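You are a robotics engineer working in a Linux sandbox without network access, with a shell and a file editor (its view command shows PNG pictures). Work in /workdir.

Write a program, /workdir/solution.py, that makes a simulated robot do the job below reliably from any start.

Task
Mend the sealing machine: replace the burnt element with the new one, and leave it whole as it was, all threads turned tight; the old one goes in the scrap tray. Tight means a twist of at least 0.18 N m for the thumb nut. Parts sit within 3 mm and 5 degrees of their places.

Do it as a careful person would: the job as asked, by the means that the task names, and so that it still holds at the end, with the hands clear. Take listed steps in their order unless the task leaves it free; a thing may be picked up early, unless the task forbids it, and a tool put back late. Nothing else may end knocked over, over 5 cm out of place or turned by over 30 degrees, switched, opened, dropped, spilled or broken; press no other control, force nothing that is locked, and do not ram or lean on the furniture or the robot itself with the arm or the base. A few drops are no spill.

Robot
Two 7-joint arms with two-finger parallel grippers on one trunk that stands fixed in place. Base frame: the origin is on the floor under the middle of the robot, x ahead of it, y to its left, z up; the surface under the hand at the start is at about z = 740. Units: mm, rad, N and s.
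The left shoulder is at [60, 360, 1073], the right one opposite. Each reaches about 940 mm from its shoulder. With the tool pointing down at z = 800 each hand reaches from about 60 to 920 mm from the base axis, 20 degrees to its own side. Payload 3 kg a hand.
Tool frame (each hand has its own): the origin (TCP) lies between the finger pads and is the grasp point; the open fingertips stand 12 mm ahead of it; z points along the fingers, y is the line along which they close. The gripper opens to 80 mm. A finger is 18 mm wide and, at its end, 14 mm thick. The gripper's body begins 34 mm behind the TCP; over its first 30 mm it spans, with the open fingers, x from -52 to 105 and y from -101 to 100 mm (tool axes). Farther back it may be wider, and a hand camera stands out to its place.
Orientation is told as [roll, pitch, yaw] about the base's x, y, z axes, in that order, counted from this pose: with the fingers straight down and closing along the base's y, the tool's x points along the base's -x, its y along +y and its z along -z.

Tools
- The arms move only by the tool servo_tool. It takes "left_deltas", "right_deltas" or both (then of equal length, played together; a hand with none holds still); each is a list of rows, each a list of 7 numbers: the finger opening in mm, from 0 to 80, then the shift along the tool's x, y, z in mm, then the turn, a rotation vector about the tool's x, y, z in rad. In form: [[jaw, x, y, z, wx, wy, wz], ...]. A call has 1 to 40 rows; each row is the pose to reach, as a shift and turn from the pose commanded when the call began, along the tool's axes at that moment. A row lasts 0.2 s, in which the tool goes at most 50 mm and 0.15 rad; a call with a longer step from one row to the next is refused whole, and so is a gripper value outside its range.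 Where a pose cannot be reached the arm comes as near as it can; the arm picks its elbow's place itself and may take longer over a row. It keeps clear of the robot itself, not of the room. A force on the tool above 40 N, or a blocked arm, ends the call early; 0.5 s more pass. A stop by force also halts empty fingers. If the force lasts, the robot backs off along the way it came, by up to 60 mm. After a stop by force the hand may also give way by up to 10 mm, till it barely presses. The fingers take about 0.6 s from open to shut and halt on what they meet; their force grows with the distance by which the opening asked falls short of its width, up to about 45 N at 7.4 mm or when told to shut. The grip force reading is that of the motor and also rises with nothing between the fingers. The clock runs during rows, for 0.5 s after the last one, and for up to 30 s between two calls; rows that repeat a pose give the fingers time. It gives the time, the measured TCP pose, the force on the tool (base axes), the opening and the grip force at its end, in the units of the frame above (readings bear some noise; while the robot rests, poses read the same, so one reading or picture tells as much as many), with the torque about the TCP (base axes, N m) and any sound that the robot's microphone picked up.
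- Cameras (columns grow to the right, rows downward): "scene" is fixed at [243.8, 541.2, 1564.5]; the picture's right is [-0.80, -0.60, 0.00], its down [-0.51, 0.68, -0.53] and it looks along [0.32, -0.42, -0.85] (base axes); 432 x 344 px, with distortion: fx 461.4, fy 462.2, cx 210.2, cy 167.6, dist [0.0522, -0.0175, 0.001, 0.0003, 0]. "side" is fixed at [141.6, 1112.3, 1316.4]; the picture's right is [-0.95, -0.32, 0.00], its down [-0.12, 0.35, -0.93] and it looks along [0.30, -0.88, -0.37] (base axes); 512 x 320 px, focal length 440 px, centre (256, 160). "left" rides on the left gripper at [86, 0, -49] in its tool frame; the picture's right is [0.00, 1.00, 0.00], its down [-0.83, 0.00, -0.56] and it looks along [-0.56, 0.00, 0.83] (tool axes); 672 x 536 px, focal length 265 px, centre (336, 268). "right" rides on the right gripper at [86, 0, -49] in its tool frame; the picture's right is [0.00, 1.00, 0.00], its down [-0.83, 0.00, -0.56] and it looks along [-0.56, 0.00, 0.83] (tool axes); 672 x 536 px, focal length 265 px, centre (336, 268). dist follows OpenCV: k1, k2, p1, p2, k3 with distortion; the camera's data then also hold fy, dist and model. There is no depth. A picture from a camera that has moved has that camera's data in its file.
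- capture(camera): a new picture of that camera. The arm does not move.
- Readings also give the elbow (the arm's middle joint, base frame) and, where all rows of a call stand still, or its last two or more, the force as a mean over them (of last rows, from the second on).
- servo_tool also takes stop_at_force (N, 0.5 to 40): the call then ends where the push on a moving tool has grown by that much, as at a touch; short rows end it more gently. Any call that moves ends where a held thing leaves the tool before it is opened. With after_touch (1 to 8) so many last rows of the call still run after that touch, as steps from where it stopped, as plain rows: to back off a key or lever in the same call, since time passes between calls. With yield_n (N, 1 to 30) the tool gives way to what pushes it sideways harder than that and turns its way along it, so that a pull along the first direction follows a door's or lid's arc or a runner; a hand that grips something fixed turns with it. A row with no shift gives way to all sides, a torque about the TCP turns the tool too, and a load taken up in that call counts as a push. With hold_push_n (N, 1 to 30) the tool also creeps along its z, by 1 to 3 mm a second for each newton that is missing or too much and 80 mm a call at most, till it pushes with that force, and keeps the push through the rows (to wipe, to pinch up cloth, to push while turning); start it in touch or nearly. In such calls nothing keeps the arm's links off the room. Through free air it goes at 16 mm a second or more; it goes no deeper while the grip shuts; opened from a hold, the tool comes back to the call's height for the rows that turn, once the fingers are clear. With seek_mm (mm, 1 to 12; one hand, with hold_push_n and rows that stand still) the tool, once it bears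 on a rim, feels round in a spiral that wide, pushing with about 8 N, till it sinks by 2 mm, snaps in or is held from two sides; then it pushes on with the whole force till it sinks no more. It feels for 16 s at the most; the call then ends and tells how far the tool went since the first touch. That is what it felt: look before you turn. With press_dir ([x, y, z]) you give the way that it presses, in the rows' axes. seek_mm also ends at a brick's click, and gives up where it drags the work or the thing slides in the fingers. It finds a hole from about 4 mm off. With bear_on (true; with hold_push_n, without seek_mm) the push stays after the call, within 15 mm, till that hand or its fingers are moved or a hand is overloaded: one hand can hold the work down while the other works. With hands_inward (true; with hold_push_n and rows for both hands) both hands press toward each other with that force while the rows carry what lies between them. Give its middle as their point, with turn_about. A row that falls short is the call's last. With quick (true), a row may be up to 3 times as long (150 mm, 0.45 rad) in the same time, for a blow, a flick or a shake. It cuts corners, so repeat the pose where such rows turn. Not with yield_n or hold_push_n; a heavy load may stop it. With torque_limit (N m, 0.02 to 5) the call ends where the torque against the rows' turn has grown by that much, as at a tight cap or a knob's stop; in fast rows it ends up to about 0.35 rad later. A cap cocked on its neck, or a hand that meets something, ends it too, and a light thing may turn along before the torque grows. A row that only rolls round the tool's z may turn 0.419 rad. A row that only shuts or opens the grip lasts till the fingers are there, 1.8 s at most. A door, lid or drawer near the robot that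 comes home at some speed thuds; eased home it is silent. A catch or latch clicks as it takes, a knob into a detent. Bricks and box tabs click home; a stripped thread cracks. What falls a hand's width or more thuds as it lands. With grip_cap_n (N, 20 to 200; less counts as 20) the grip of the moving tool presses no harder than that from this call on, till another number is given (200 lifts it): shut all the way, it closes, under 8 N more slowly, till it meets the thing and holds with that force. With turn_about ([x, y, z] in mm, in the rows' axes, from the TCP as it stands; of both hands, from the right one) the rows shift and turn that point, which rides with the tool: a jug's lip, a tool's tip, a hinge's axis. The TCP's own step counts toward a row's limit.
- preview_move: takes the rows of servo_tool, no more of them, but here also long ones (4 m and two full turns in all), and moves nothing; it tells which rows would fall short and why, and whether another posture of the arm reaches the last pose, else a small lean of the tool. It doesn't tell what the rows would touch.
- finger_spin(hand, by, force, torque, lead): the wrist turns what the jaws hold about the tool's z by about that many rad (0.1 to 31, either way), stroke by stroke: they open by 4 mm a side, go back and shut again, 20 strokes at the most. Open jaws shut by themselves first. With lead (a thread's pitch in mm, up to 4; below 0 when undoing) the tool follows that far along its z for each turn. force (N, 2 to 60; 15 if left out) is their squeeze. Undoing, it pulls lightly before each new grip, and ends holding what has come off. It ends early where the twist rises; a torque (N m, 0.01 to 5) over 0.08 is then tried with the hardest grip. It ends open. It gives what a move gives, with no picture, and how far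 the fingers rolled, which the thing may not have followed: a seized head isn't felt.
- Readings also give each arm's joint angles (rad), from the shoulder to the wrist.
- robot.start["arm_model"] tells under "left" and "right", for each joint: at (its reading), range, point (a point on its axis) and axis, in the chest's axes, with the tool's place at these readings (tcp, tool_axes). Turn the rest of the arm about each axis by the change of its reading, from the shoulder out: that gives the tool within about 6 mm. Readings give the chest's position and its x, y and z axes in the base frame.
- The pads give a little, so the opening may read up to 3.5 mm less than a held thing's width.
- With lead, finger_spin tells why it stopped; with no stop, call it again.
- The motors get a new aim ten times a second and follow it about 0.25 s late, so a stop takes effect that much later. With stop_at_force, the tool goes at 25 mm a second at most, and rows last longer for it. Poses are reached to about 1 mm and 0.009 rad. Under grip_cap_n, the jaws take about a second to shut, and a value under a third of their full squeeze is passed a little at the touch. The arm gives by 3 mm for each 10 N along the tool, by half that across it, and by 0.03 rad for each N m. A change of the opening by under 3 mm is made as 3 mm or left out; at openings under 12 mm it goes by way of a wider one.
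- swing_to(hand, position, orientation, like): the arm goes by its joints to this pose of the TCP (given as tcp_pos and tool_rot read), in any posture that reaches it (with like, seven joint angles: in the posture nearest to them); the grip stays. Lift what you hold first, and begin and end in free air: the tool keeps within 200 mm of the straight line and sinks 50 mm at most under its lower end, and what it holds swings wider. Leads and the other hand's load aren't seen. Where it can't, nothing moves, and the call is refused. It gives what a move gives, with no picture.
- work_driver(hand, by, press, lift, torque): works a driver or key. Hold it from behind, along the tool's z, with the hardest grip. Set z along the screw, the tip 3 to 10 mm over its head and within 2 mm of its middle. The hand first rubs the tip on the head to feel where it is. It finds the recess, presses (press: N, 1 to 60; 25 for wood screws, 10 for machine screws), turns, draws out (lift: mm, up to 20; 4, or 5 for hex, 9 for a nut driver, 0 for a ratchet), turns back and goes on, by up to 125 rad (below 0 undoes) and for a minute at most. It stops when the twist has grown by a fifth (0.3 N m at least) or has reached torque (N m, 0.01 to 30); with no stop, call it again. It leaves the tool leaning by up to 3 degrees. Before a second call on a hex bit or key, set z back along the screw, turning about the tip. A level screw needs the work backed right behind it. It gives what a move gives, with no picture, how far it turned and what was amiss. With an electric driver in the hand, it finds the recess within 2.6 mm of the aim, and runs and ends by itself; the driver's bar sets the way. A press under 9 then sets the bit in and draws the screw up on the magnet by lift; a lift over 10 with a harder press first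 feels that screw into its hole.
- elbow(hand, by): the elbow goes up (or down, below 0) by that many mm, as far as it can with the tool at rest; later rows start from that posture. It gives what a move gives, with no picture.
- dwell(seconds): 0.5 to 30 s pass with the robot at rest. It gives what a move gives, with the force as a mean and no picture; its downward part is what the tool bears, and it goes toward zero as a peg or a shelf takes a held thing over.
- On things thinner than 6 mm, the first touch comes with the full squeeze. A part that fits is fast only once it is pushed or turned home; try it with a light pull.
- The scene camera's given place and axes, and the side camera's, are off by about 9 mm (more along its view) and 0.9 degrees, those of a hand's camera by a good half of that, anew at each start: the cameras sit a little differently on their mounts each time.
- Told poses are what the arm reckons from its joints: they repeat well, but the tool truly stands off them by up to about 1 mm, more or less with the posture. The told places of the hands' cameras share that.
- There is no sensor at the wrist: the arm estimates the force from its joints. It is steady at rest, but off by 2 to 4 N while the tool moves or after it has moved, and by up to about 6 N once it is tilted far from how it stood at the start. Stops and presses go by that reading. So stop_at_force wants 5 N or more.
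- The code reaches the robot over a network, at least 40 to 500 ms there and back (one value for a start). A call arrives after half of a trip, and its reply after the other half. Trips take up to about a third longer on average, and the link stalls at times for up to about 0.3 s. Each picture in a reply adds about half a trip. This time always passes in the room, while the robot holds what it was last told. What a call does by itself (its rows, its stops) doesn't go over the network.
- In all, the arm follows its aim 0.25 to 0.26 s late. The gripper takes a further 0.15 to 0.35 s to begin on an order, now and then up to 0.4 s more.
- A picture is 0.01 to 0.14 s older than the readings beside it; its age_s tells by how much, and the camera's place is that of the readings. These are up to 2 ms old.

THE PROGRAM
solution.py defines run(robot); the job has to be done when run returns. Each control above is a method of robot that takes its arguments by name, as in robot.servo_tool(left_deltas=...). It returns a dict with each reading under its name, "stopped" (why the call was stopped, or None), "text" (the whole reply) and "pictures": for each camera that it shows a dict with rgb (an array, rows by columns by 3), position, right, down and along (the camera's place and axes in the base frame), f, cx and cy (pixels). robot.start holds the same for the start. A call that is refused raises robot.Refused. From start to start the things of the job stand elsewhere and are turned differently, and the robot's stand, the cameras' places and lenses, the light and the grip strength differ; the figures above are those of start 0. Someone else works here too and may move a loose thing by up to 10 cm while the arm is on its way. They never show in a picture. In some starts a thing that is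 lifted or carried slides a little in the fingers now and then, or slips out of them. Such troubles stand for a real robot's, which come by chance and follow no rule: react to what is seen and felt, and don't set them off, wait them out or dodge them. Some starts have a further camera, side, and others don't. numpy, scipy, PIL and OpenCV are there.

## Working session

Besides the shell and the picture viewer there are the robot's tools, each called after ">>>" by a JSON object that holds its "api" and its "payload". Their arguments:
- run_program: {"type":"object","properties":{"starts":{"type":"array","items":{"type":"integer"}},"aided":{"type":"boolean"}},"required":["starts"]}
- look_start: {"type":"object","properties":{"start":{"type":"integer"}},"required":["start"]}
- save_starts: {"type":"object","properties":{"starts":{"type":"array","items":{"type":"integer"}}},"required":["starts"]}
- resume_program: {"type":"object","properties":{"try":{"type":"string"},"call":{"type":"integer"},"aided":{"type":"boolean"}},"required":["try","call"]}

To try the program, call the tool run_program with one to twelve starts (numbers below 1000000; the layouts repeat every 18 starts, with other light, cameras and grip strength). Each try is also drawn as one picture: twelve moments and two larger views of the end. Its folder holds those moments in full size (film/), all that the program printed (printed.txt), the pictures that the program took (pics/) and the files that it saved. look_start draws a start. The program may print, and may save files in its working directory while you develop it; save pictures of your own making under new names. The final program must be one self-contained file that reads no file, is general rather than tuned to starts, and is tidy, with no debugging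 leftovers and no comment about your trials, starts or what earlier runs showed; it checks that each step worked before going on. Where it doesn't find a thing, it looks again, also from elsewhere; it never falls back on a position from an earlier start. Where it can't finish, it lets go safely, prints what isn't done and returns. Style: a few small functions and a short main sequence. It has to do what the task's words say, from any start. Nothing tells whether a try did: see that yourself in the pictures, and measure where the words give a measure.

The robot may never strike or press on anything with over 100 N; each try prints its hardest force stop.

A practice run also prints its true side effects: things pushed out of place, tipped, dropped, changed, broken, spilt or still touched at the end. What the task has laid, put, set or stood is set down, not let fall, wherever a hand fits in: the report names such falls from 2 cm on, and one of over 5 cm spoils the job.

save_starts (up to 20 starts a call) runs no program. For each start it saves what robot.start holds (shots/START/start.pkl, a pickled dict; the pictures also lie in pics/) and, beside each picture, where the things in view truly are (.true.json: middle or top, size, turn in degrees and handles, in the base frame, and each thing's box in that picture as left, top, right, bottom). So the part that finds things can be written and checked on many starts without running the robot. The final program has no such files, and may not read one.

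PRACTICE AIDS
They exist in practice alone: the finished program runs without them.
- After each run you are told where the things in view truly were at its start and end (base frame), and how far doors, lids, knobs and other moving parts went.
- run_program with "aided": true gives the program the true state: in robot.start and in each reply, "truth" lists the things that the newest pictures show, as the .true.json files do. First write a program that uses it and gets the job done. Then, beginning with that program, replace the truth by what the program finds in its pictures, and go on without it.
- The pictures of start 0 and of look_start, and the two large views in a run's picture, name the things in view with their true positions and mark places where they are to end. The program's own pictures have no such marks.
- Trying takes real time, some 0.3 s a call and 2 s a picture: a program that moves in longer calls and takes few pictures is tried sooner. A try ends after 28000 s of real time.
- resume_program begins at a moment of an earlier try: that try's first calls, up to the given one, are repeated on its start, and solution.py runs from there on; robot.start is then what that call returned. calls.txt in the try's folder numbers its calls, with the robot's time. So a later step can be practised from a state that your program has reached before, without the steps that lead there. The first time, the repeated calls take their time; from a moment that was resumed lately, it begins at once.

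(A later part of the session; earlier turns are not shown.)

```bash
cd /workdir; sed -n 480,815p solution.py
```

```text
    return cv2.filter2D(image.astype("f4"), -1, (stencil / stencil.sum()).astype("f4"))


def candidates(view, thing, height, count=3):
    """Rough poses at this height, near the thing's last, with patches of its colour and size.

    Bare steel has no colour of its own, so there the edges of its ends and sides count.
    """
    middle, half = (thing.low + thing.high)[:2] / 2, (thing.high - thing.low)[:2] / 2
    cues = patches(view, thing, height) if thing.colour else grain(view, height + 2.5)
    steps = np.arange(-int(norm(half) / CELL) - 5, int(norm(half) / CELL) + 6) * CELL
    square = np.dstack([*np.meshgrid(steps, steps, indexing="ij"), np.zeros((len(steps),) * 2)])
    yaws = np.arange(0, np.pi, 0.05) if thing.symmetry < 3 else [0]
    scores = []
    for yaw in yaws:
        outside = np.abs(apply(pose(yaw=-yaw), square)[..., :2]) - half
        beyond = outside.max(-1)
        if thing.colour:
            scores.append(mean_over(cues, beyond < 0) - mean_over(cues, np.abs(beyond - 6) < 6))
        else:
            crosswise = (cues * np.exp(-2j * yaw)).real
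            ends, sides = [mean_over(sign * crosswise, (np.abs(beyond) < 3) & (outside.argmax(-1) == k))
                           for k, sign in enumerate(BOTH)]
            scores.append(np.sqrt(ends.clip(0) * sides.clip(0)))
    score, turn = np.max(scores, 0), np.argmax(scores, 0)
    if thing.offset is not None:
        score[norm(GRID[..., :2] - thing.pose[:2, 3], axis=2) > 230] = 0
    for _ in range(count):
        cell = np.unravel_index(score.argmax(), score.shape)
        if score[cell] < 0.2:
            return
        for flip in (0, np.pi) if thing.symmetry == 1 else (0,):
            yield pose(*GRID[cell][:2], height, yaws[turn[cell]] - flip) @ pose(*-middle)
        score[norm(GRID - GRID[cell], axis=2) < 30] = 0


# ---------------------------------------------------------------- hands

CARRY, HIGH = 900, 1000
TO_TOOL = np.array([-1, 1, -1, -1, 1, -1])
WRIST = pose(z=230)
STROKE = 1.1


class Hand:
    """One arm with its gripper and camera.

    bracket is the camera's told pose on the hand, mount its true pose against the told one, and
    cast the table's colour in it.
    """

    def __init__(self, robot, name, side):
        self.robot, self.name, self.side = robot, name, side
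        self.home, self.front = pose(386, 340 * side, 1110), np.array([430, 25 + 275 * side, CARRY])
        self.jaw, self.mount, self.cast = 80, np.eye(4), np.zeros(2)
        self.read(robot.start)
        self.bracket = inv(self.pose) @ camera_pose(robot.start["pictures"][name])

    def read(self, reply):
        self.pose = pose(*reply[self.name + "_tcp_pos"], *reply[self.name + "_tool_rot"][::-1])
        self.width = reply[self.name + "_width"]
        self.joints = np.array(reply[self.name + "_joint angles"])

    def look(self):
        return View(self.robot.capture(camera=self.name)["pictures"][self.name], self)

    def posture(self, poses):
        """Distance from the shoulder, the yaw that suits the wrist best, and the turn from that."""
        x, y = poses[..., 0, 3] - 60, poses[..., 1, 3] - 360 * self.side
        easy = np.arctan2(y, x) - self.side * np.pi / 4
        return np.hypot(x, y), easy, wrap(np.arctan2(poses[..., 1, 0], poses[..., 0, 0]) - easy)

    def slack(self, poses):
        """How far, roughly in mm, poses lie within the arm's range."""
        (reach, _, turn), lean = self.posture(poses @ WRIST), norm(poses[..., 2, :2], axis=-1)
        return np.min([240 - np.abs(reach - 540), 100 * (2.75 - np.abs(turn) - 2 * lean),
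                       25 * (2.4 + self.side * turn)], 0)

    def strain(self, poses):
        """How much too far poses lean toward the shoulder, which stretches the wrist out straight."""
        outward = self.posture(poses)[1] + self.side * np.pi / 4
        lean = poses[..., 0, 2] * np.cos(outward) + poses[..., 1, 2] * np.sin(outward)
        return np.maximum(-0.15 - lean, 0)

    def unwound(self, place):
        """The coordinates of a pose, with the yaw as the wrist has to count it."""
        values, (_, easy, turn) = coords(place), self.posture(place)
        values[3] = easy + (turn if place is self.pose else np.clip(turn, -2.8, 2.8))
        return values

    def play(self, steps, jaws=None, **options):
        """Go through poses that are counted from the present one. Tells why it stopped, if so."""
        jaws = jaws or [self.jaw] * len(steps)
        shifts = [np.r_[s[:3, 3], Rotation.from_matrix(s[:3, :3]).as_rotvec()] for s in steps]
        options[self.name + "_deltas"] = np.c_[jaws, shifts * TO_TOOL].tolist()
        reply = self.robot.servo_tool(**options)
        self.jaw = jaws[-1]
        self.read(reply)
        if "left the tool" in str(reply["stopped"]):
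            self.read(self.robot.dwell(seconds=1))
            raise Trouble(f"a part slipped out of the {self.name} hand")
        return reply["stopped"]

    def path(self, goal, pace):
        """Poses on the straight way to goal, pace mm apart."""
        start, end = self.unwound(self.pose), self.unwound(goal)
        count = int(max(min(37, norm((end - start)[:3]) / pace), norm((end - start)[3:]) / 0.135)) + 1
        return np.array([pose(*values) for values in np.linspace(start, end, count + 1)[1:]])

    def move(self, goal, pace=45, **stops):
        """Go straight to goal, by pace mm a row. Only a move with stops may end short of it."""
        path = self.path(goal, pace)
        for way in np.array_split(path, len(path) // 39 + 1):
            stopped = self.play(inv(self.pose) @ [*way, way[-1], way[-1]], **stops)
            if not stops and (stopped or norm((self.pose - way[-1])[:3, 3]) > 15):
                raise Trouble(f"the {self.name} hand did not get through")
        if not stops and goal[2, 3] > CARRY - 5 and abs(self.joints[2]) > 0.22:
            self.swing(self.pose)
        return stopped

    def swing(self, goal):
        """Go to goal by the joints and with the elbow upright, if the arm can.

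        On straight ways the elbow drifts out sideways, most of all close to the trunk.
        """
        (_, easy, turn), values = self.posture(goal), coords(goal).tolist()
        like = self.joints * [0, 1, 0, 1, 0, 1, 0]
        like[[0, 6]] = np.array([-easy, turn]) * self.side - np.pi / 4
        try:
            self.read(self.robot.swing_to(hand=self.name, position=values[:3],
                                          orientation=values[:2:-1], like=like.tolist()))
        except self.robot.Refused:
            return False
        return True

    def rise(self, by, pace=15, **stops):
        return self.move(pose(z=by) @ self.pose, pace, **stops)

    def travel(self, goal):
        """Go to a goal in free air. Low ways that are long or turn much lead by the front."""
        if self.pose[2, 3] < CARRY - 15:
            self.rise(CARRY - self.pose[2, 3])
        start, end = self.unwound(self.pose), self.unwound(goal)
        far = norm((end - start)[:2]) > 160 or abs(end[3] - start[3]) > 0.7
        yaws = self.posture(pose(*self.front))[1] + np.array([-2.7, 2.7])
        detour = [pose(*self.front, np.clip(yaw, *yaws), *tilt)
                  for _, _, z, yaw, *tilt in (start, end) if far and z < HIGH]
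        for place in *detour, goal:
            if max(self.pose[2, 3], place[2, 3]) < HIGH or not self.swing(place):
                self.move(place)

    def settle(self, goal, span):
        """Correct place and yaw, till points span mm ahead and behind lie as close as they can."""
        for tolerance in np.arange(0.35, 1.3, 0.08):
            x, y, _, yaw = coords(inv(level(self.pose)) @ level(goal))[:4]
            if np.hypot(x, abs(y) + abs(yaw) * span) < tolerance:
                return
            self.move(level(self.pose) @ pose(x, y, 0, yaw) @ inv(level(self.pose)) @ self.pose)

    def feel_in(self):
        """Press down lightly and feel round, till what is held sinks into its place."""
        self.play([np.eye(4)] * 2, hold_push_n=8, seek_mm=3)

    def wiggle_down(self, depth):
        """Go down slowly while turning a little to and fro."""
        shares = np.r_[np.linspace(0, 1, 37), 1, 1]
        poses = [pose(z=-depth * share) @ self.pose @ pose(yaw=0.018 * np.sin(6 * np.pi * share))
                 for share in shares]
        self.play(inv(self.pose) @ poses, stop_at_force=12)

    def grip(self, opening, squeeze=200):
        self.play([np.eye(4)] * 2, [opening] * 2, grip_cap_n=squeeze)

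    def twirl(self, middle, turns, width):
        """Turn a nut anticlockwise, in short strokes to both sides of the pose middle."""
        strokes, sweep = round(abs(turns) * 2 * np.pi / STROKE), np.sign(turns) * STROKE
        stroke = [pose(yaw=-sweep * k / 3) for k in (0, 1, 2, 3, 3, 2, 1, 0)]
        self.grip(width + 8)
        self.move(middle @ pose(yaw=sweep / 2))
        self.settle(middle @ pose(yaw=sweep / 2), 0)
        for done in range(0, strokes, 5):
            count = min(5, strokes - done)
            if self.play(stroke * count, ([width + 8] * 4 + [0] * 4) * count, grip_cap_n=200):
                raise Trouble("the fingers were stopped at the nut")
            if abs(self.width - width) > 4:
                raise Trouble("the nut is not between the fingers")

    def wrench(self, torque):
        """Give a nut a last short turn and let go. Tells whether the twist rose to torque."""
        reply = self.robot.finger_spin(hand=self.name, by=0.7, force=45, torque=torque, lead=1)
        self.read(reply)
        self.jaw = self.width
        return "twist" in str(reply["stopped"])


# ---------------------------------------------------------------- the table

LOW = TABLE + 60


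def table_colour(view):
    a, b, _, seen = view.colours(GRID + [0, 0, TABLE])
    middle = seen & (np.abs(GRID[..., :2] - [600, 0]) < [150, 550]).all(-1)
    return view.hand.cast + [np.median(a[middle]), np.median(b[middle])]


def clearance(blocked, poses, low, high):
    """For each pose, how far a rectangle in its frame keeps from the blocked cells of the GRID."""
    distance = ndimage.distance_transform_edt(~blocked) - ndimage.distance_transform_edt(blocked)
    sides = [np.linspace(low[k], high[k], int((high[k] - low[k]) / 12) + 2) for k in (0, 1)]
    points = poses[:, :2] @ np.array(list(product(*sides, [0], [1]))).T
    cells = (points.transpose(1, 0, 2) - GRID[0, 0, :2, None, None]) / CELL
    return CELL * ndimage.map_coordinates(distance, cells, order=0).min(1)


class Chart:
    """Where a view shows the table bare, and where it shows something unknown standing.

    What is unknown counts as LOW if the table shows all round it, and else as a wall.
    """

    def __init__(self, view, things):
        a, b, light, seen = view.colours(GRID + [0, 0, TABLE])
        tint = np.hypot(cv2.blur(a, (3, 3)), cv2.blur(b, (3, 3)))
        plain = seen & (tint < 0.08) & (ndimage.gaussian_gradient_magnitude(light, 1) < 0.04)
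        areas, _ = ndimage.label(ndimage.binary_opening(plain, iterations=2))
        self.bare = areas == np.bincount(areas[areas > 0]).argmax()
        self.things, self.tried = things, []
        boxes = [(t.pose, [block(*np.c_[t.low - 25, t.high + 25])]) for t in things]
        known = seen & view.hidden((GRID + [0, 0, TABLE]).reshape(-1, 3), boxes).reshape(seen.shape)
        ahead = self.bare & (np.abs(GRID[..., 1] - view.hand.front[1]) < 100)
        self.edge = np.percentile(GRID[ahead if ahead.any() else self.bare][:, 0], 0.5)
        unknown = ~self.bare & ~known & (GRID[..., 0] > self.edge + 20)
        self.unknown = ndimage.binary_opening(unknown, iterations=3)
        self.walls = self.unknown & ~ndimage.binary_fill_holes(self.bare | known)

    def room(self, hand, poses):
        """How much room the gripper, its camera and the wrist have in each of these poses."""
        lowest = apply(poses[0], GRIPPER)[:, 2].min() - 6
        tall = self.walls | self.unknown & (lowest < LOW)
        for thing in self.things:
            standing = thing.carrier is not hand and not thing.astray
            if standing and thing.pose[2, 3] + thing.high[2] > lowest:
                tall |= thing.covers(GRID)
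        return np.min([clearance(tall, poses @ pose(z=50), (-33, -101), (52, 101)),
                       clearance(tall, poses @ pose(z=50), (-105, -25), (-33, 25)),
                       clearance(self.walls, poses @ WRIST, (-33, -55), (52, 55)),
                       hand.slack(poses)], 0)

    def headroom(self, poses, opening):
        """How far the gripper stays above all else in each of these poses."""
        tops = [thing.relief(GRID) for thing in self.things if not thing.astray]
        walls = np.where(ndimage.binary_dilation(self.walls, iterations=4), 2 * LOW, TABLE)
        relief = ndimage.grey_dilation(np.max([*tops, walls, LOW * self.unknown], 0), 2)
        points = poses[:, :3, :3] @ underside(opening).T + poses[:, :3, 3:]
        cells = (points[:, :2].transpose(1, 0, 2) - GRID[0, 0, :2, None, None]) / CELL
        return (points[:, 2] - ndimage.map_coordinates(relief, cells, order=0, cval=TABLE)).min(1)

    def lets_through(self, part, poses):
        """Whether the hand can carry part through these poses, high above the known things."""
        return min(self.room(part.hand, poses).min(),
                   clearance(self.unknown, poses @ part.offset, part.low, part.high).min()) > 20

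    def free_grip(self, part):
        """A pose and an opening with which the hand gets at part, however that lies."""
        hand, middle, choices = part.hand, pose(z=part.grip[2, 3]), []
        turns = part.turns() if part.symmetry > 1 else [np.eye(4), HALF_TURN]
        for turn, x in product(turns, np.unique(np.linspace(-1, 1, 5) * part.leeway)):
            spot = part.pose @ turn @ pose(x) @ middle
            *place, pitch, roll = coords(spot)
            tilts = np.sign(roll) * np.unique(np.minimum(abs(roll), [0, 0.12, 0.25, 0.4, 0.5, 0.6]))
            for lean, tilt, lift in product((0, 0.3, -0.3, 0.55, -0.55), tilts, (0, 2, 4, 7)):
                cost = abs(x) / 20 + 8 * abs(lean) + 30 * abs(roll - tilt) + abs(lift - 8 * abs(roll))
                if lift < part.high[2] - part.grip[2, 3] + 9:
                    choices.append((cost, pose(*place, pitch + lean, tilt) @ pose(z=lift)))
        costs, poses = map(np.array, zip(*choices))
        costs += np.abs(hand.posture(poses)[2]) + 20 * hand.strain(poses)
        costs += 1000 * (hand.slack(poses) < -40)
        openings = part.width + np.array([20, 12, 6])
        costs = np.array([costs - opening / 3 + 1000 * (self.headroom(poses, opening) < 0.5)
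                          - self.headroom(poses, opening + 10).clip(-2, 0) for opening in openings])
        if costs.min() > 500:
            raise Trouble(f"the fingers cannot get at the {part.name}")
        width, best = np.unravel_index(costs.argmin(), costs.shape)
        return poses[best], openings[width]

    def free_drag(self, part):
        """A pose in which the shut fingers press on part, and a shift that draws it into the open."""
        hand, shifts = part.hand, np.array([pose(*shift) for shift in circle(55, 16)])
        gain = self.room(hand, shifts @ level(part.pose, TABLE + 14))
        costs, poses = [], []
        for x, yaw, lean in product((0, 0.3, -0.3), np.arange(16) * np.pi / 8, (0, 0.3, 0.55, -0.3)):
            top = apply(part.pose, part.high * [x, 0, 1])
            poses.append(pose(*top, yaw, lean) @ pose(z=12))
            costs.append(10 * abs(x) + 8 * abs(lean))
        poses = np.array(poses)
        costs += 20 * hand.strain(poses) - self.room(hand, poses).clip(None, 25)
        costs += 1000 * ((self.headroom(poses, 0) < 3) | (hand.slack(poses) < -40))
        if costs.min() > 900:
            raise Trouble(f"the fingers cannot get at the {part.name}")
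        return poses[costs.argmin()], shifts[gain.argmax()]

    def room_to_turn(self, part, places):
        """How much room the hand has for either somersault of part, from each of these places."""
        hand = part.hand
        return np.array([np.min([self.room(hand, places @ step) - 25 * hand.strain(places @ step)
                                 for step in way[[0, 3, 6, -1]]], 0) for way in part.somersaults()])

    def free_place(self, part):
        """A pose on the bare table at which part can be laid down and picked up again."""
        hand, taken = part.hand, ~self.bare
        for thing in self.things:
            taken |= thing.covers(GRID) & (thing is not part)
        draws = RANDOM.uniform([250, 120, TABLE, -np.pi], [820, 760, TABLE, np.pi], (15000, 4))
        places = np.array([pose(*draw) for draw in draws * [1, hand.side, 1, 1]])
        grips, holds = places @ part.grip, places @ part.hold()
        on_the_way = grips.copy()
        on_the_way[:, :3, 3] = 0.7 * grips[:, :3, 3] + 0.3 * hand.front + [0, 0, CARRY]
        rooms = [self.room(hand, poses) for poses in (grips, holds, on_the_way, places @ part.stand)]
        outline = part.low, part.high + [0, 60 * (part.lying == ON_SIDE), 0]
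        room = np.min([*rooms, clearance(taken, places, *outline) - 10], 0)
        way = norm(places[:, :2, 3] - hand.front[:2], axis=1)
        turn = np.abs(hand.posture(places)[2]) + norm((places - part.pose)[:, :2, 0], axis=1)
        again = sum(norm((places - place)[:, :2, 3], axis=1) < 50 for place in self.tried)
        cost = 0.04 * way + 2 * turn + 200 * hand.strain(holds) + 10 * again
        cost -= 0.15 * rooms[0].clip(None, 100)
        cost -= 0.4 * clearance(GRID[..., 0] < self.edge, places, *outline).clip(None, 60)
        if part.lying == ON_BACK:
            cost -= 3 * self.room_to_turn(part, places).max(0).clip(None, 15)
        if room.max() < -8:
            raise Trouble(f"there is no room for the {part.name}")
        self.tried.append(places[np.argmax(np.clip(room, None, 28) + 4 * np.clip(room, None, 0) - cost)])
        return self.tried[-1]


# ---------------------------------------------------------------- the job
```

```bash
cd /workdir; sed -n 1,320p src/6_job.py
```

```text
# ---------------------------------------------------------------- the job

BED = 798
THREAD = 6
TIGHT = 0.25
FAINT, SEEN, SURE = 0.3, 0.42, 0.6
ROUGHLY = [20, 20, 10, 0.08, 0.015, 0.015]
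LYING = [20, 12, 2, 0.08, 0.015, 0.015]
FALLEN = [12, 10, 10, 0.08, 0.13, 0.3]
CLOSELY = [3, 3, 0.5, 0.02, 0.003, 0.003]
ACROSS = [0.1, 3, 0.5, 0.02, 0.003, 0.003]
FINELY = [0.8, 1.5, 0.5, 0.01, 0.003, 0.003]
PERCHED = [4, 4, 6, 0.03, 0.06, 0.02]
HELD = [1.5, 0.6, 1, 0.006, 0.012, 0.006]
SLID = [8, 1, 5, 0.01, 0.1, 0.01]
ASKEW = [6, 3, 5, 0.02, 0.2, 0.3]
LEANS = [(0, 0), (0.22, 0), (-0.22, 0), (0, 0.4), (0, -0.4), (0, 0.8), (0, -0.8)]


def persist(action, *arguments, tries=14):
    """Call action, and again when it meets with trouble."""
    for left in reversed(range(tries)):
        try:
            return action(*arguments)
        except Trouble as trouble:
            if not left:
                raise
            print(f"Trying again: {trouble}.")


class Scene:
    """The two hands, and all that is known of the things before them."""

    def __init__(self, robot):
        self.hands = left, right = Hand(robot, "left", 1), Hand(robot, "right", -1)
        self.machine = Thing("machine", MACHINE, "blue", BED, symmetry=1)
        self.tray = Thing("scrap tray", TRAY, "red")
        self.rest = Thing("spares rest", [block(110, 25, (0, 16))], "orange")
        self.arm = Part("press arm", ARM, "blue and black", right, pose(z=13, yaw=np.pi), 30,
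                        pose(-5, 0, 25), {UPRIGHT: 32, ON_BACK: 32},
                        leeway=15, step=-80, play=4.5, symmetry=1)
        self.nuts = [Part("thumb nut", NUT, "brass", hand, pose(x, 0, 5 + THREAD, yaw), 10,
                          pose(z=14.5), {UPRIGHT: 24.6, ON_SIDE: 11.5},
                          leeway=0, thread=THREAD, step=40, symmetry=8)
                     for hand, x, yaw in ((right, 117, np.pi), (left, -117, 0))]
        self.frame = Part("clamp frame", FRAME, "steel", left, pose(z=2), 19,
                          pose(-28, 0, 14), {UPRIGHT: 47.6, ON_BACK: 47.6})
        self.cover = Part("tape cover", COVER, "orange", left, pose(), 12,
                          pose(z=16), {UPRIGHT: 20.7, ON_BACK: 38}, squeeze=20, play=2.2)
        self.old = Part("burnt element", ELEMENT, "dark", right, HALF_TURN, 14,
                        pose(z=14.5), {UPRIGHT: 13.3, ON_SIDE: 8.5}, squeeze=20)
        self.new = Part("new element", ELEMENT, "white", left, pose(), 14, pose(-12, 0, 14.5),
                        {UPRIGHT: 13.3, ON_SIDE: 8.5, ON_BACK: 13.3}, squeeze=20, height=TABLE + 16)
        self.parts = [self.arm, *self.nuts, self.frame, self.cover, self.old, self.new]
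        for part in self.parts[:-1]:
            part.carrier, part.offset = self.machine, part.home
        self.chart = None

    def known(self):
        return [t for t in (self.machine, self.tray, self.rest, *self.parts) if t.offset is not None]

    def borne_by(self, carrier):
        return [part for part in self.parts if part.carrier is carrier]

    def seated(self, part):
        return part.carrier is self.machine and part.apart(part.home, part.offset) < part.play

    def pieces(self, thing):
        """Offsets and solids of thing and of the parts that it bears."""
        return [(np.eye(4), thing.solids), *((p.offset, p.solids) for p in self.borne_by(thing))]

    def bodies(self, but):
        """Poses and solids of all that is known, but for one thing and what it bears."""
        return [(t.pose, t.solids) for t in self.known() if but not in (t, t.carrier)]

    def match(self, views, thing, guess, spread):
        """Fit thing to views. The machine is fitted with its parts first, and then by itself."""
        pieces, others, least = self.pieces(thing), self.bodies(but=thing), 0
        if thing is self.machine:
            guess, least = fit(views, guess, pieces, spread, others)
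            others, spread = others + [(guess @ offset, solids) for offset, solids in pieces[1:]], FINELY
        place, quality = fit(views, guess, pieces[:1], spread, others)
        return place, 0 if self.mistaken(views, thing, place) else max(quality, least)

    def mistaken(self, views, thing, place):
        """Whether it is the thing's twin that lies at place, or something of the wrong colour.

        The press arm has much the same outline both ways up, but only its pad is red.
        """
        arm_marks = (ARM_PAD, True) if thing.lying == ON_BACK else (ARM_BACK, False)
        marks, red = (TRAY_ENDS, True) if thing is self.tray else arm_marks
        for view in views if thing in (self.arm, self.tray) else ():
            in_front = [(place, thing.solids), *((p.pose, p.solids) for p in self.borne_by(view.hand))]
            *colours, seen = view.colours(apply(place @ thing.turned, marks[:, None]), in_front)
            if np.sum(seen & (COLOURS["red"](*colours) != red)) > 2 + 0.35 * seen.sum():
                return True
        return any(other.model is thing.model and norm((place - other.pose)[:3, 3]) < 10
                   for other in self.known() if other is not thing)

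    def likely(self, thing, place):
        """Whether a free-standing thing can have got to place."""
        if thing.offset is None:
            return True
        if thing is self.machine:
            return place[:, 0] @ thing.pose[:, 0] > 0
        return not any(other.covers(place[:3, 3]) for other in {self.machine, self.tray} - {thing})

    def sunk(self, part, place):
        """Whether a part would lie deeper at place than it can."""
        if part.carrier is self.machine:
            return place[2, 3] < BED + part.home[2, 3] - 2
        return place[2, 3] < (BED if self.machine.covers(place[:3, 3]) else TABLE) - 3

    def spot(self, view, thing):
        """Look for a free-standing thing where it was, and then all over the picture."""
        matches = [] if thing.offset is None else [self.match([view], thing, thing.pose, CLOSELY)]
        if not matches or matches[0][1] < SURE:
            heights = {thing.height, TABLE} if thing is self.new else {thing.height}
            guesses = [guess for height in heights for guess in candidates(view, thing, height)]
            for guess in guesses + [place for place, _ in matches]:
                matches.append(fit([view], guess, self.pieces(thing), ROUGHLY) if thing is self.machine
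                               else self.match([view], thing, guess, LYING))
        for place, quality in sorted(matches, key=itemgetter(1), reverse=True):
            if quality > SEEN and self.likely(thing, place):
                thing.seen_at(place)
                return True
        return False

    def trials(self, views, part, guesses, spread, pitch=0, roll=0):
        """Quality, pose and way of lying for each match of part near guesses, with this lean."""
        for lying in part.widths:
            part.lay(lying)
            middle = pose(z=part.high[2] / 2)
            lean = middle @ pose(pitch=pitch, roll=roll) @ inv(middle)
            for guess, turn in product(guesses, [np.eye(4), HALF_TURN][:1 + (lying == ON_SIDE)]):
                place, quality = self.match(views, part, guess @ turn @ lean, spread)
                doubt = 0.1 * (spread is FALLEN) + 0.02 * (lying != UPRIGHT) + self.sunk(part, place)
                yield quality - doubt, place, lying

    def spot_fallen(self, views, part):
        """Look for a part that may have rolled over, or lie on other things, or lean on them."""
        guesses = [part.pose]
        for height, view in product((TABLE, TABLE + 22, TABLE + 44, BED + 9), views):
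            guesses += [guess for guess in candidates(view, part, height, 2)
                        if min(part.apart(guess, other) for other in guesses) > 6]
        flat = [level(guess, TABLE) for guess in guesses if guess[2, 3] < TABLE + 10]
        best = max(self.trials(views, part, flat, LYING), key=itemgetter(0), default=[0])
        for lean in LEANS:
            if best[0] < SURE:
                best = max(best, *self.trials(views, part, guesses, FALLEN, *lean), key=itemgetter(0))
        part.lay(best[2])
        place, quality = self.match(views, part, best[1], CLOSELY)
        if quality > SEEN:
            part.put(place)
        else:
            part.lay(UPRIGHT)
        return quality > SEEN

    def refine(self, view, thing, spread, wider=None, guesses=()):
        """Measure a thing's pose. If in doubt, try other guesses too, with a wider spread."""
        place, quality = self.match([view], thing, thing.pose, spread)
        for guess in guesses if quality < SURE else ():
            rival, merit = self.match([view], thing, guess, wider)
            if merit - 0.1 > quality and not self.sunk(thing, rival):
                place, quality = rival, merit - 0.1
        seen = quality > (FAINT if thing is self.machine else SEEN)
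        if seen:
            thing.seen_at(place)
        return seen

    def measure(self, view, thing, spread=CLOSELY):
        if not self.refine(view, thing, spread, PERCHED, [thing.pose] * (thing is not self.machine)):
            raise Trouble(f"the {thing.name} is not where it was")

    def inspect(self, part, spread):
        """Measure how part lies in the fingers: it may have slid or swung in them."""
        view = part.hand.look()
        swings = [part.hand.pose @ pose(pitch=0.15 * k) @ part.offset for k in range(-3, 4)]
        self.refine(view, part, HELD, spread, swings)

    def search(self, hand, thing):
        """Look for thing from high up, from one place after another."""
        lookouts = [hand.home, pose(386, 120 * hand.side, 1110), pose(560, 300 * hand.side, 1080),
                    pose(520, 120 * hand.side, 1080, -0.6 * hand.side)]
        for lookout in lookouts[1:] + lookouts[:1] if thing is self.machine else lookouts:
            hand.travel(lookout)
            view = hand.look()
            if self.spot(view, thing):
                return view
        raise Trouble(f"the {thing.name} is not to be seen")

    def locate(self, hand, thing, stand):
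        """Find thing from close by. stand is where the hand looks from, in the thing's frame."""
        for _ in range(4):
            expected = thing.pose
            hand.travel(level(expected @ stand, CARRY))
            view = hand.look()
            if not self.spot(view, thing):
                self.search(hand, thing)
            elif thing.apart(expected, thing.pose) < 25:
                self.measure(view, thing)
                return view
        raise Trouble(f"the {thing.name} is not seen clearly")

    def find(self, part):
        """Measure a loose part from close by. Unless it lies as it was left, it counts as astray."""
        part.astray, expected = True, part.pose
        part.hand.travel(level(expected @ part.stand, CARRY))
        view = part.hand.look()
        if not self.spot(view, part) or part.apart(expected, part.pose) > 25:
            raise Trouble(f"the {part.name} is not where it was")
        self.measure(view, part)
        part.astray = False

    def find_seat(self, part):
        return self.locate(part.hand, self.machine, part.seat @ part.stand)

    def calibrate(self, hand):
        """Find how the camera truly sits, from views of the machine from opposite sides."""
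        machine, marks = self.machine, [[117, 0, 0], [-117, 0, 0], [0, 60, 0], [0, -60, 0]]
        views = [self.search(hand, machine)]
        for x, yaw in (-120 * hand.side, np.pi / 2), (0, np.pi / 2), (0, -np.pi / 2):
            hand.move(machine.pose @ pose(x, 0, 127, yaw))
            views.append(hand.look())
            if not self.spot(views[-1], machine):
                raise Trouble("the machine is not where it was")

        def mismatch(values):
            mount, place = pose(*values[:6]), machine.pose @ pose(*values[6:8], 0, values[8])
            gaps = [weight * apply(view.told @ mount @ sight - place, marks).ravel()
                    for view, sight, weight in zip(views, sights, (0.3, 1, 1, 1))]
            return np.r_[np.concatenate(gaps), values[:6] / [20, 20, 20, 0.03, 0.03, 0.03]]

        for spread in ROUGHLY, [2, 2, 2, 0.01, 0.005, 0.005]:
            sights = [inv(view.camera) @ fit([view], machine.pose, self.pieces(machine), spread)[0]
                      for view in views]
            result = least_squares(mismatch, np.zeros(9), x_scale="jac")
            hand.mount = pose(*result.x[:6])
            machine.put(machine.pose @ pose(*result.x[6:8], 0, result.x[8]))
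        if np.abs(result.fun[:-6]).max() > 1.5:
            hand.mount = np.eye(4)
            raise Trouble("the views of the machine do not agree")


class Handling(Scene):
    """Ways of taking parts up and setting them down."""

    def withdraw(self):
        """Take the hands that bear no part out of the way, and open them."""
        for hand in self.hands:
            if any(map(self.holds, self.borne_by(hand))):
                continue
            if hand.jaw < hand.width - 2:
                hand.grip(hand.width + 8)
            if norm(hand.pose - hand.home) > 10:
                hand.travel(hand.home)
            if hand.jaw < 80:
                hand.grip(80)

    def holds(self, part):
        """Whether part is in the fingers. One that has slipped out is to be sought below them."""
        if part.carrier is part.hand and part.hand.width < 5:
            self.lose(part)
        return part.carrier is part.hand

    def lose(self, part):
        part.put(level(part.pose, TABLE))
        part.astray = True

    def grasp_pose(self, part):
        """The hand's pose on a part. A nut is always gripped at the height of its thread's end."""
        grasp, ground = part.pose @ part.grip, BED + part.seat[2, 3] if part.carrier else TABLE
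        return level(grasp, max(grasp[2, 3], ground + part.grip[2, 3]))

    def approach(self, hand, grasp, opening):
        """Bring the open fingers to just above grasp."""
        above = grasp @ pose(z=max(38, BED + 24 - grasp[2, 3]))
        hand.jaw = opening
        hand.move(raised(above, max(above[2, 3], CARRY - 20)))
        hand.move(above, 20)

    def reach_for(self, part):
        """Bring the open fingers round a part. From close by, the press arm's hinge is out of sight."""
        hand, spread = part.hand, ACROSS if part is self.arm else CLOSELY
        if part.carrier is self.machine:
            view = self.find_seat(part)
            if not self.refine(view, part, CLOSELY, PERCHED, [part.pose]):
                self.lose(part)
                raise Trouble(f"the {part.name} is not in its place")
        else:
            places = part.pose @ part.turns()
            room = np.minimum(self.chart.room(hand, places @ part.stand), 20)
            part.put(places[(room + 15 * (np.arange(len(room)) == 0)).argmax()])
            self.find(part)
        self.approach(hand, self.grasp_pose(part), part.width + 20)
        self.measure(hand.look(), part, spread)
        hand.move(self.grasp_pose(part), 3, stop_at_force=8)
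        self.measure(hand.look(), part, spread)
        miss = (hand.pose - self.grasp_pose(part))[:3, 3]
        if max(norm(miss[:2]), miss[2]) > 4:
            part.astray = part.carrier is None
            raise Trouble(f"the fingers did not get round the {part.name}")
        hand.settle(self.grasp_pose(part), 40)

    def lift(self, part, offset):
        """Raise a part that has been gripped, and that lies at offset in the fingers."""
        hand = part.hand
        gripped = -5 < hand.width - part.width < (10 if part.astray else 3)
        if not gripped or hand.rise(3, 1, stop_at_force=18):
            hand.grip(hand.width + 12)
            part.astray = part.carrier is None
            raise Trouble(f"the {part.name} does not come up")
        if part.carrier is None and part.pose[2, 3] < TABLE + 8:
            self.chart.bare |= part.covers(GRID, 30) & ~self.chart.unknown
        part.put(part.nearest(hand.pose @ offset, hand.pose), hand)
        hand.rise(part.entry, 3)
        hand.rise(CARRY - hand.pose[2, 3], 25)
```

```bash
cd /workdir; sed -n 320,600p src/6_job.py; cat runs/047_start113/printed.txt
```

```text
    def take(self, part):
        if part.astray:
            return self.retrieve(part)
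        self.reach_for(part)
        if part in self.nuts and part.carrier is self.machine:
            self.unscrew(part)
        else:
            part.hand.grip(0, part.squeeze)
        x, _, z = (inv(part.hand.pose) @ part.pose)[:3, 3]
        self.lift(part, inv(part.grip) if part in self.nuts else pose(x, 0, z))

    def look_round(self, part):
        """Find a part that has gone astray, from three sides of where it is thought to be."""
        hand, (x, y), views = part.hand, part.pose[:2, 3], []
        for yaw in hand.posture(part.pose)[1] + hand.side * np.pi / 4 + np.array([-1, 0, 1]):
            stands = np.array([pose(x, y, CARRY + 50, yaw) @ pose(-back, aside) for aside, back
                               in product((0, 45, -45, 90, -90), (20, 60, 100))])
            hand.travel(stands[np.minimum(self.chart.room(hand, stands), 20).argmax()])
            views.append(hand.look())
        if not self.spot_fallen(views, part):
            self.search(hand, part)
            raise Trouble(f"the {part.name} was not near by")
        seat = self.machine.pose @ part.seat
        if part.lying == UPRIGHT and part.apart(seat, part.nearest(part.pose, seat)) < 7:
            part.put(part.nearest(part.pose, seat), self.machine)

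    def get_at(self, part, goal, opening):
        """Bring the fingers down to goal, at a part that does not lie as it should."""
        hand, part.astray = part.hand, True
        hand.travel(raised(goal @ pose(z=50), CARRY))
        self.approach(hand, goal, opening)
        hand.move(goal, 3, stop_at_force=8)
        if norm((hand.pose - goal)[:3, 3]) > 8:
            raise Trouble(f"the fingers did not get at the {part.name}")

    def retrieve(self, part):
        """Pick up a part that has gone astray. If the fingers have no room, draw it out first."""
        try:
            grasp, opening = self.chart.free_grip(part)
        except Trouble:
            self.drag(part)
            raise
        self.get_at(part, grasp, opening)
        part.hand.grip(0, part.squeeze)
        self.lift(part, inv(grasp) @ part.pose)
        self.inspect(part, ASKEW)

    def drag(self, part):
        """Slide a part over the table, with the shut fingers pressed on its top."""
        hand, (press, shift) = part.hand, self.chart.free_drag(part)
        self.get_at(part, press, 0)
        hand.rise(-12, 1, stop_at_force=5)
        hand.play(inv(hand.pose) @ hand.path(shift @ hand.pose, 2), hold_push_n=8)
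        part.put(shift @ part.pose)

    def topple(self, part):
        """Tip a part that lies on its side over, with a gently rising stroke of one finger."""
        hand, (_, _, top) = part.hand, part.high
        way = level(part.pose, TABLE + 12) @ [pose(0, 9, 0.55 * top), pose(0, 41, 1.1 * top)]
        start, end = max(way, way @ HALF_TURN, key=lambda way: -abs(hand.posture(way[0])[2]))
        self.get_at(part, start, part.width + 26)
        hand.move(end, 1, stop_at_force=15)

    def turn_over(self, part):
        """Lift a part that lies on its back by one end, and lay it down end over end."""
        hand, place = part.hand, level(part.pose, TABLE)
        rooms = self.chart.room_to_turn(part, place[None])
        first, *way, last = place @ part.somersaults()[rooms.argmax()]
        width = 59 if part is self.arm else part.width
        self.get_at(part, first, width + 17)
        hand.grip(0, 20)
        if abs(hand.width - width) > 4:
            raise Trouble(f"the fingers missed the end of the {part.name}")
        for step in way:
            hand.move(step, 10, stop_at_force=20)
        hand.move(last, 2, stop_at_force=6)
        hand.grip(width + 17)
        part.put(place @ HALF_TURN)

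    def bring(self, part, place, carrier):
        """Carry part to just above place."""
        hand, above = part.hand, raised(place @ part.hold(), CARRY)
        (hand.move if self.chart.lets_through(part, hand.path(above, 30)) else hand.travel)(above)
        for height in part.entry + 8, part.entry + 2:
            self.inspect(part, SLID)
            if carrier and norm(coords(part.offset)[4:]) > 0.11:
                raise Trouble(f"the {part.name} has swung in the fingers")
            if hand.move(pose(z=height) @ place @ part.hold(), 5, stop_at_force=10):
                raise Trouble(f"something is in the way of the {part.name}")

    def lower(self, part, place):
        """Lower part till it touches. Tells how far from the height of place it then is."""
        hand, goal = part.hand, place @ part.hold()
        hand.settle(goal, part.high[0])
        hand.rise((goal - hand.pose)[2, 3] - 8, 1, stop_at_force=6)
        return abs(hand.pose - goal)[2, 3]

    def insert(self, part, place):
        """Lower part into its seat, feeling for the way in. Tells whether it got there."""
        hand, goal = part.hand, place @ part.hold()
        if part is self.arm:
            hand.move(pose(z=27) @ goal, 2, stop_at_force=10)
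            hand.settle(goal, part.high[0])
            hand.wiggle_down((hand.pose - goal)[2, 3] - 17)
            return self.lower(part, place) < 6.5
        gap = self.lower(part, place)
        for _ in range(2):
            if gap > 2.5:
                hand.feel_in()
                gap = abs(hand.pose - goal)[2, 3]
        return gap < 3.5

    def set_down(self, part, place, carrier=None):
        """Carry part to place, lower it till it rests there, and let go."""
        hand = part.hand
        self.bring(part, place, carrier)
        if carrier is None:
            self.lower(part, place)
        jammed = carrier is not None and not self.insert(part, place)
        if jammed or not self.holds(part):
            hand.rise(part.entry, 4)
            raise Trouble(f"the {part.name} does not go down")
        hand.grip(hand.width + 10, part.squeeze)
        rolled = abs(coords(part.pose)[5]) > 0.35
        part.put(place, carrier)
        part.astray = rolled
        if part in self.nuts and carrier:
            self.run_down(part)
        hand.move(hand.pose @ pose(z=30), 10)

    def unscrew(self, nut):
        """Turn a nut till a light pull lifts it. It stays in the fingers."""
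        hand, middle = nut.hand, self.grasp_pose(nut)
        turns = np.clip((nut.seat - nut.offset)[2, 3], 0, THREAD) + 0.4
        for _ in range(10):
            hand.twirl(middle, turns, nut.width)
            before = hand.pose
            hand.rise(3, 1, stop_at_force=12)
            if (hand.pose - before)[2, 3] > 1.6:
                return
            turns = 0.7
        raise Trouble("a thumb nut does not come off")

    def run_down(self, nut):
        """Screw a nut down till it all but bears: tightened alone, it would tip the frame up."""
        nut.hand.twirl(self.grasp_pose(nut), 0.5 - THREAD, nut.width)
        nut.hand.grip(nut.width + 8)
        nut.offset = nut.home

    def check_seat(self, view, part):
        self.measure(view, part)
        if not self.seated(part):
            raise Trouble(f"the {part.name} does not sit right")
        part.offset = part.home


class Bench(Handling):
    """The steps of the job. Each checks its result, and can be begun anew after trouble."""

    def survey(self):
        """Calibrate both cameras on the machine, and find the new element and the tray."""
        self.withdraw()
        for hand, thing in zip(self.hands, (self.new, self.tray)):
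            view = hand.look()
            hand.cast = table_colour(view)
            hand.front[0] = np.clip(Chart(view, []).edge + 110, 420, 560)
            persist(self.calibrate, hand)
            self.search(hand, thing)
            hand.travel(hand.home)
        self.rest.put(level(self.new.pose, TABLE))

    def prepare(self, part):
        """Clear the bench of both hands, chart the table, and find part if it has gone astray."""
        self.withdraw()
        view = part.hand.look()
        self.chart = Chart(view, self.known())
        if part.astray:
            self.look_round(part)
            self.chart = Chart(view, self.known())

    def park(self, part):
        """Lay part on the table, where it is easy to pick up again."""
        if not self.holds(part):
            self.prepare(part)
            self.take(part)
        self.set_down(part, self.chart.free_place(part))
        if not part.astray:
            self.find(part)
            if part.lying != UPRIGHT:
                (self.topple if part.lying == ON_SIDE else self.turn_over)(part)
        if part.astray:
            raise Trouble(f"the {part.name} may not be upright yet")

    def in_tray(self, part):
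        ends = apply(part.pose, [part.low, part.high])
        return self.tray.covers(ends).all() and ends[:, 2].max() < TABLE + 24

    def scrap(self, part):
        hand, tray = part.hand, self.tray
        spots = np.array([turn @ pose(x, 0, 4) for x in (0, 12, -12) for turn in tray.turns()])

        def room(grip):
            return np.minimum(self.chart.room(hand, tray.pose @ spots @ grip), 30)

        if not self.holds(part):
            self.prepare(part)
            if self.in_tray(part):
                return
            if not part.astray:
                grips = [pose(x, 0, 14.5) for x in (0, 30, -30, 65)]
                part.grip = max(grips, key=lambda grip: room(grip).max())
            self.take(part)
        grip = inv(part.offset)
        self.locate(hand, tray, spots[room(grip).argmax()] @ grip)
        self.set_down(part, tray.pose @ spots[room(grip).argmax()])
        part.astray = True
        self.measure(self.locate(hand, tray, inv(tray.pose) @ hand.pose), part)
        if not self.in_tray(part):
            raise Trouble(f"the {part.name} is not in the tray")

    def refit(self, part):
        if self.holds(part) or part.astray or part.lying != UPRIGHT:
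            self.park(part)
        self.prepare(part)
        self.find_seat(part)
        self.take(part)
        self.set_down(part, self.machine.pose @ part.seat, self.machine)
        view = self.find_seat(part)
        self.check_seat(view, part)
        return view

    def clamp(self, frame):
        """Refit the frame. If that has shifted the cover under it, begin again with the cover."""
        if not self.seated(self.cover):
            self.park(frame)
            self.refit(self.cover)
        self.check_seat(self.refit(frame), self.cover)

    def tighten(self, nut):
        if not self.seated(nut):
            self.refit(nut)
        self.withdraw()
        self.reach_for(nut)
        hand, middle = nut.hand, self.grasp_pose(nut)
        for _ in range(8):
            hand.twirl(middle, -0.5, nut.width)
            hand.grip(nut.width + 8)
            hand.move(middle @ pose(yaw=0.4))
            if hand.wrench(TIGHT):
                hand.move(middle)
                nut.offset = level(nut.offset, nut.home[2, 3])
                return self.check_seat(hand.look(), nut)
        raise Trouble("a thumb nut does not get tight")

    def finish(self):
        """Put down whatever is still in the fingers, and take the hands away."""
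        for part in filter(self.holds, self.parts):
            persist(self.park, part, tries=3)
        self.withdraw()


def run(robot):
    bench = Bench(robot)
    steps = [(bench.park, part) for part in (bench.arm, *bench.nuts, bench.frame, bench.cover)]
    steps += [(bench.scrap, bench.old), (bench.refit, bench.new), (bench.refit, bench.cover)]
    steps += [(bench.clamp, bench.frame)] + [(bench.refit, nut) for nut in bench.nuts[::-1]]
    steps += [(bench.tighten, nut) for nut in bench.nuts] + [(bench.refit, bench.arm)]
    try:
        bench.survey()
        while steps:
            persist(*steps[0])
            steps.pop(0)
    except (Trouble, robot.Refused) as trouble:
        left = ", ".join(f"{step.__name__} the {part.name}" for step, part in steps)
        print(f"Stopped: {trouble}. Not done: {left}.")
    try:
        bench.finish()
    except (Trouble, robot.Refused) as trouble:
        print(f"The hands are not clear: {trouble}.")
Trying again: the clamp frame is not where it was.
Trying again: the clamp frame is not where it was.
Trying again: the left hand did not get through.
Trying again: the left hand did not get through.
Trying again: the left hand did not get through.
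Trying again: the left hand did not get through.
Trying again: the left hand did not get through.
Trying again: the left hand did not get through.
Trying again: the left hand did not get through.
Trying again: the left hand did not get through.
Trying again: the left hand did not get through.
Trying again: the left hand did not get through.
Trying again: the left hand did not get through.
Stopped: the left hand did not get through. Not done: clamp the clamp frame, refit the thumb nut, refit the thumb nut, tighten the thumb nut, tighten the thumb nut, refit the press arm.
```

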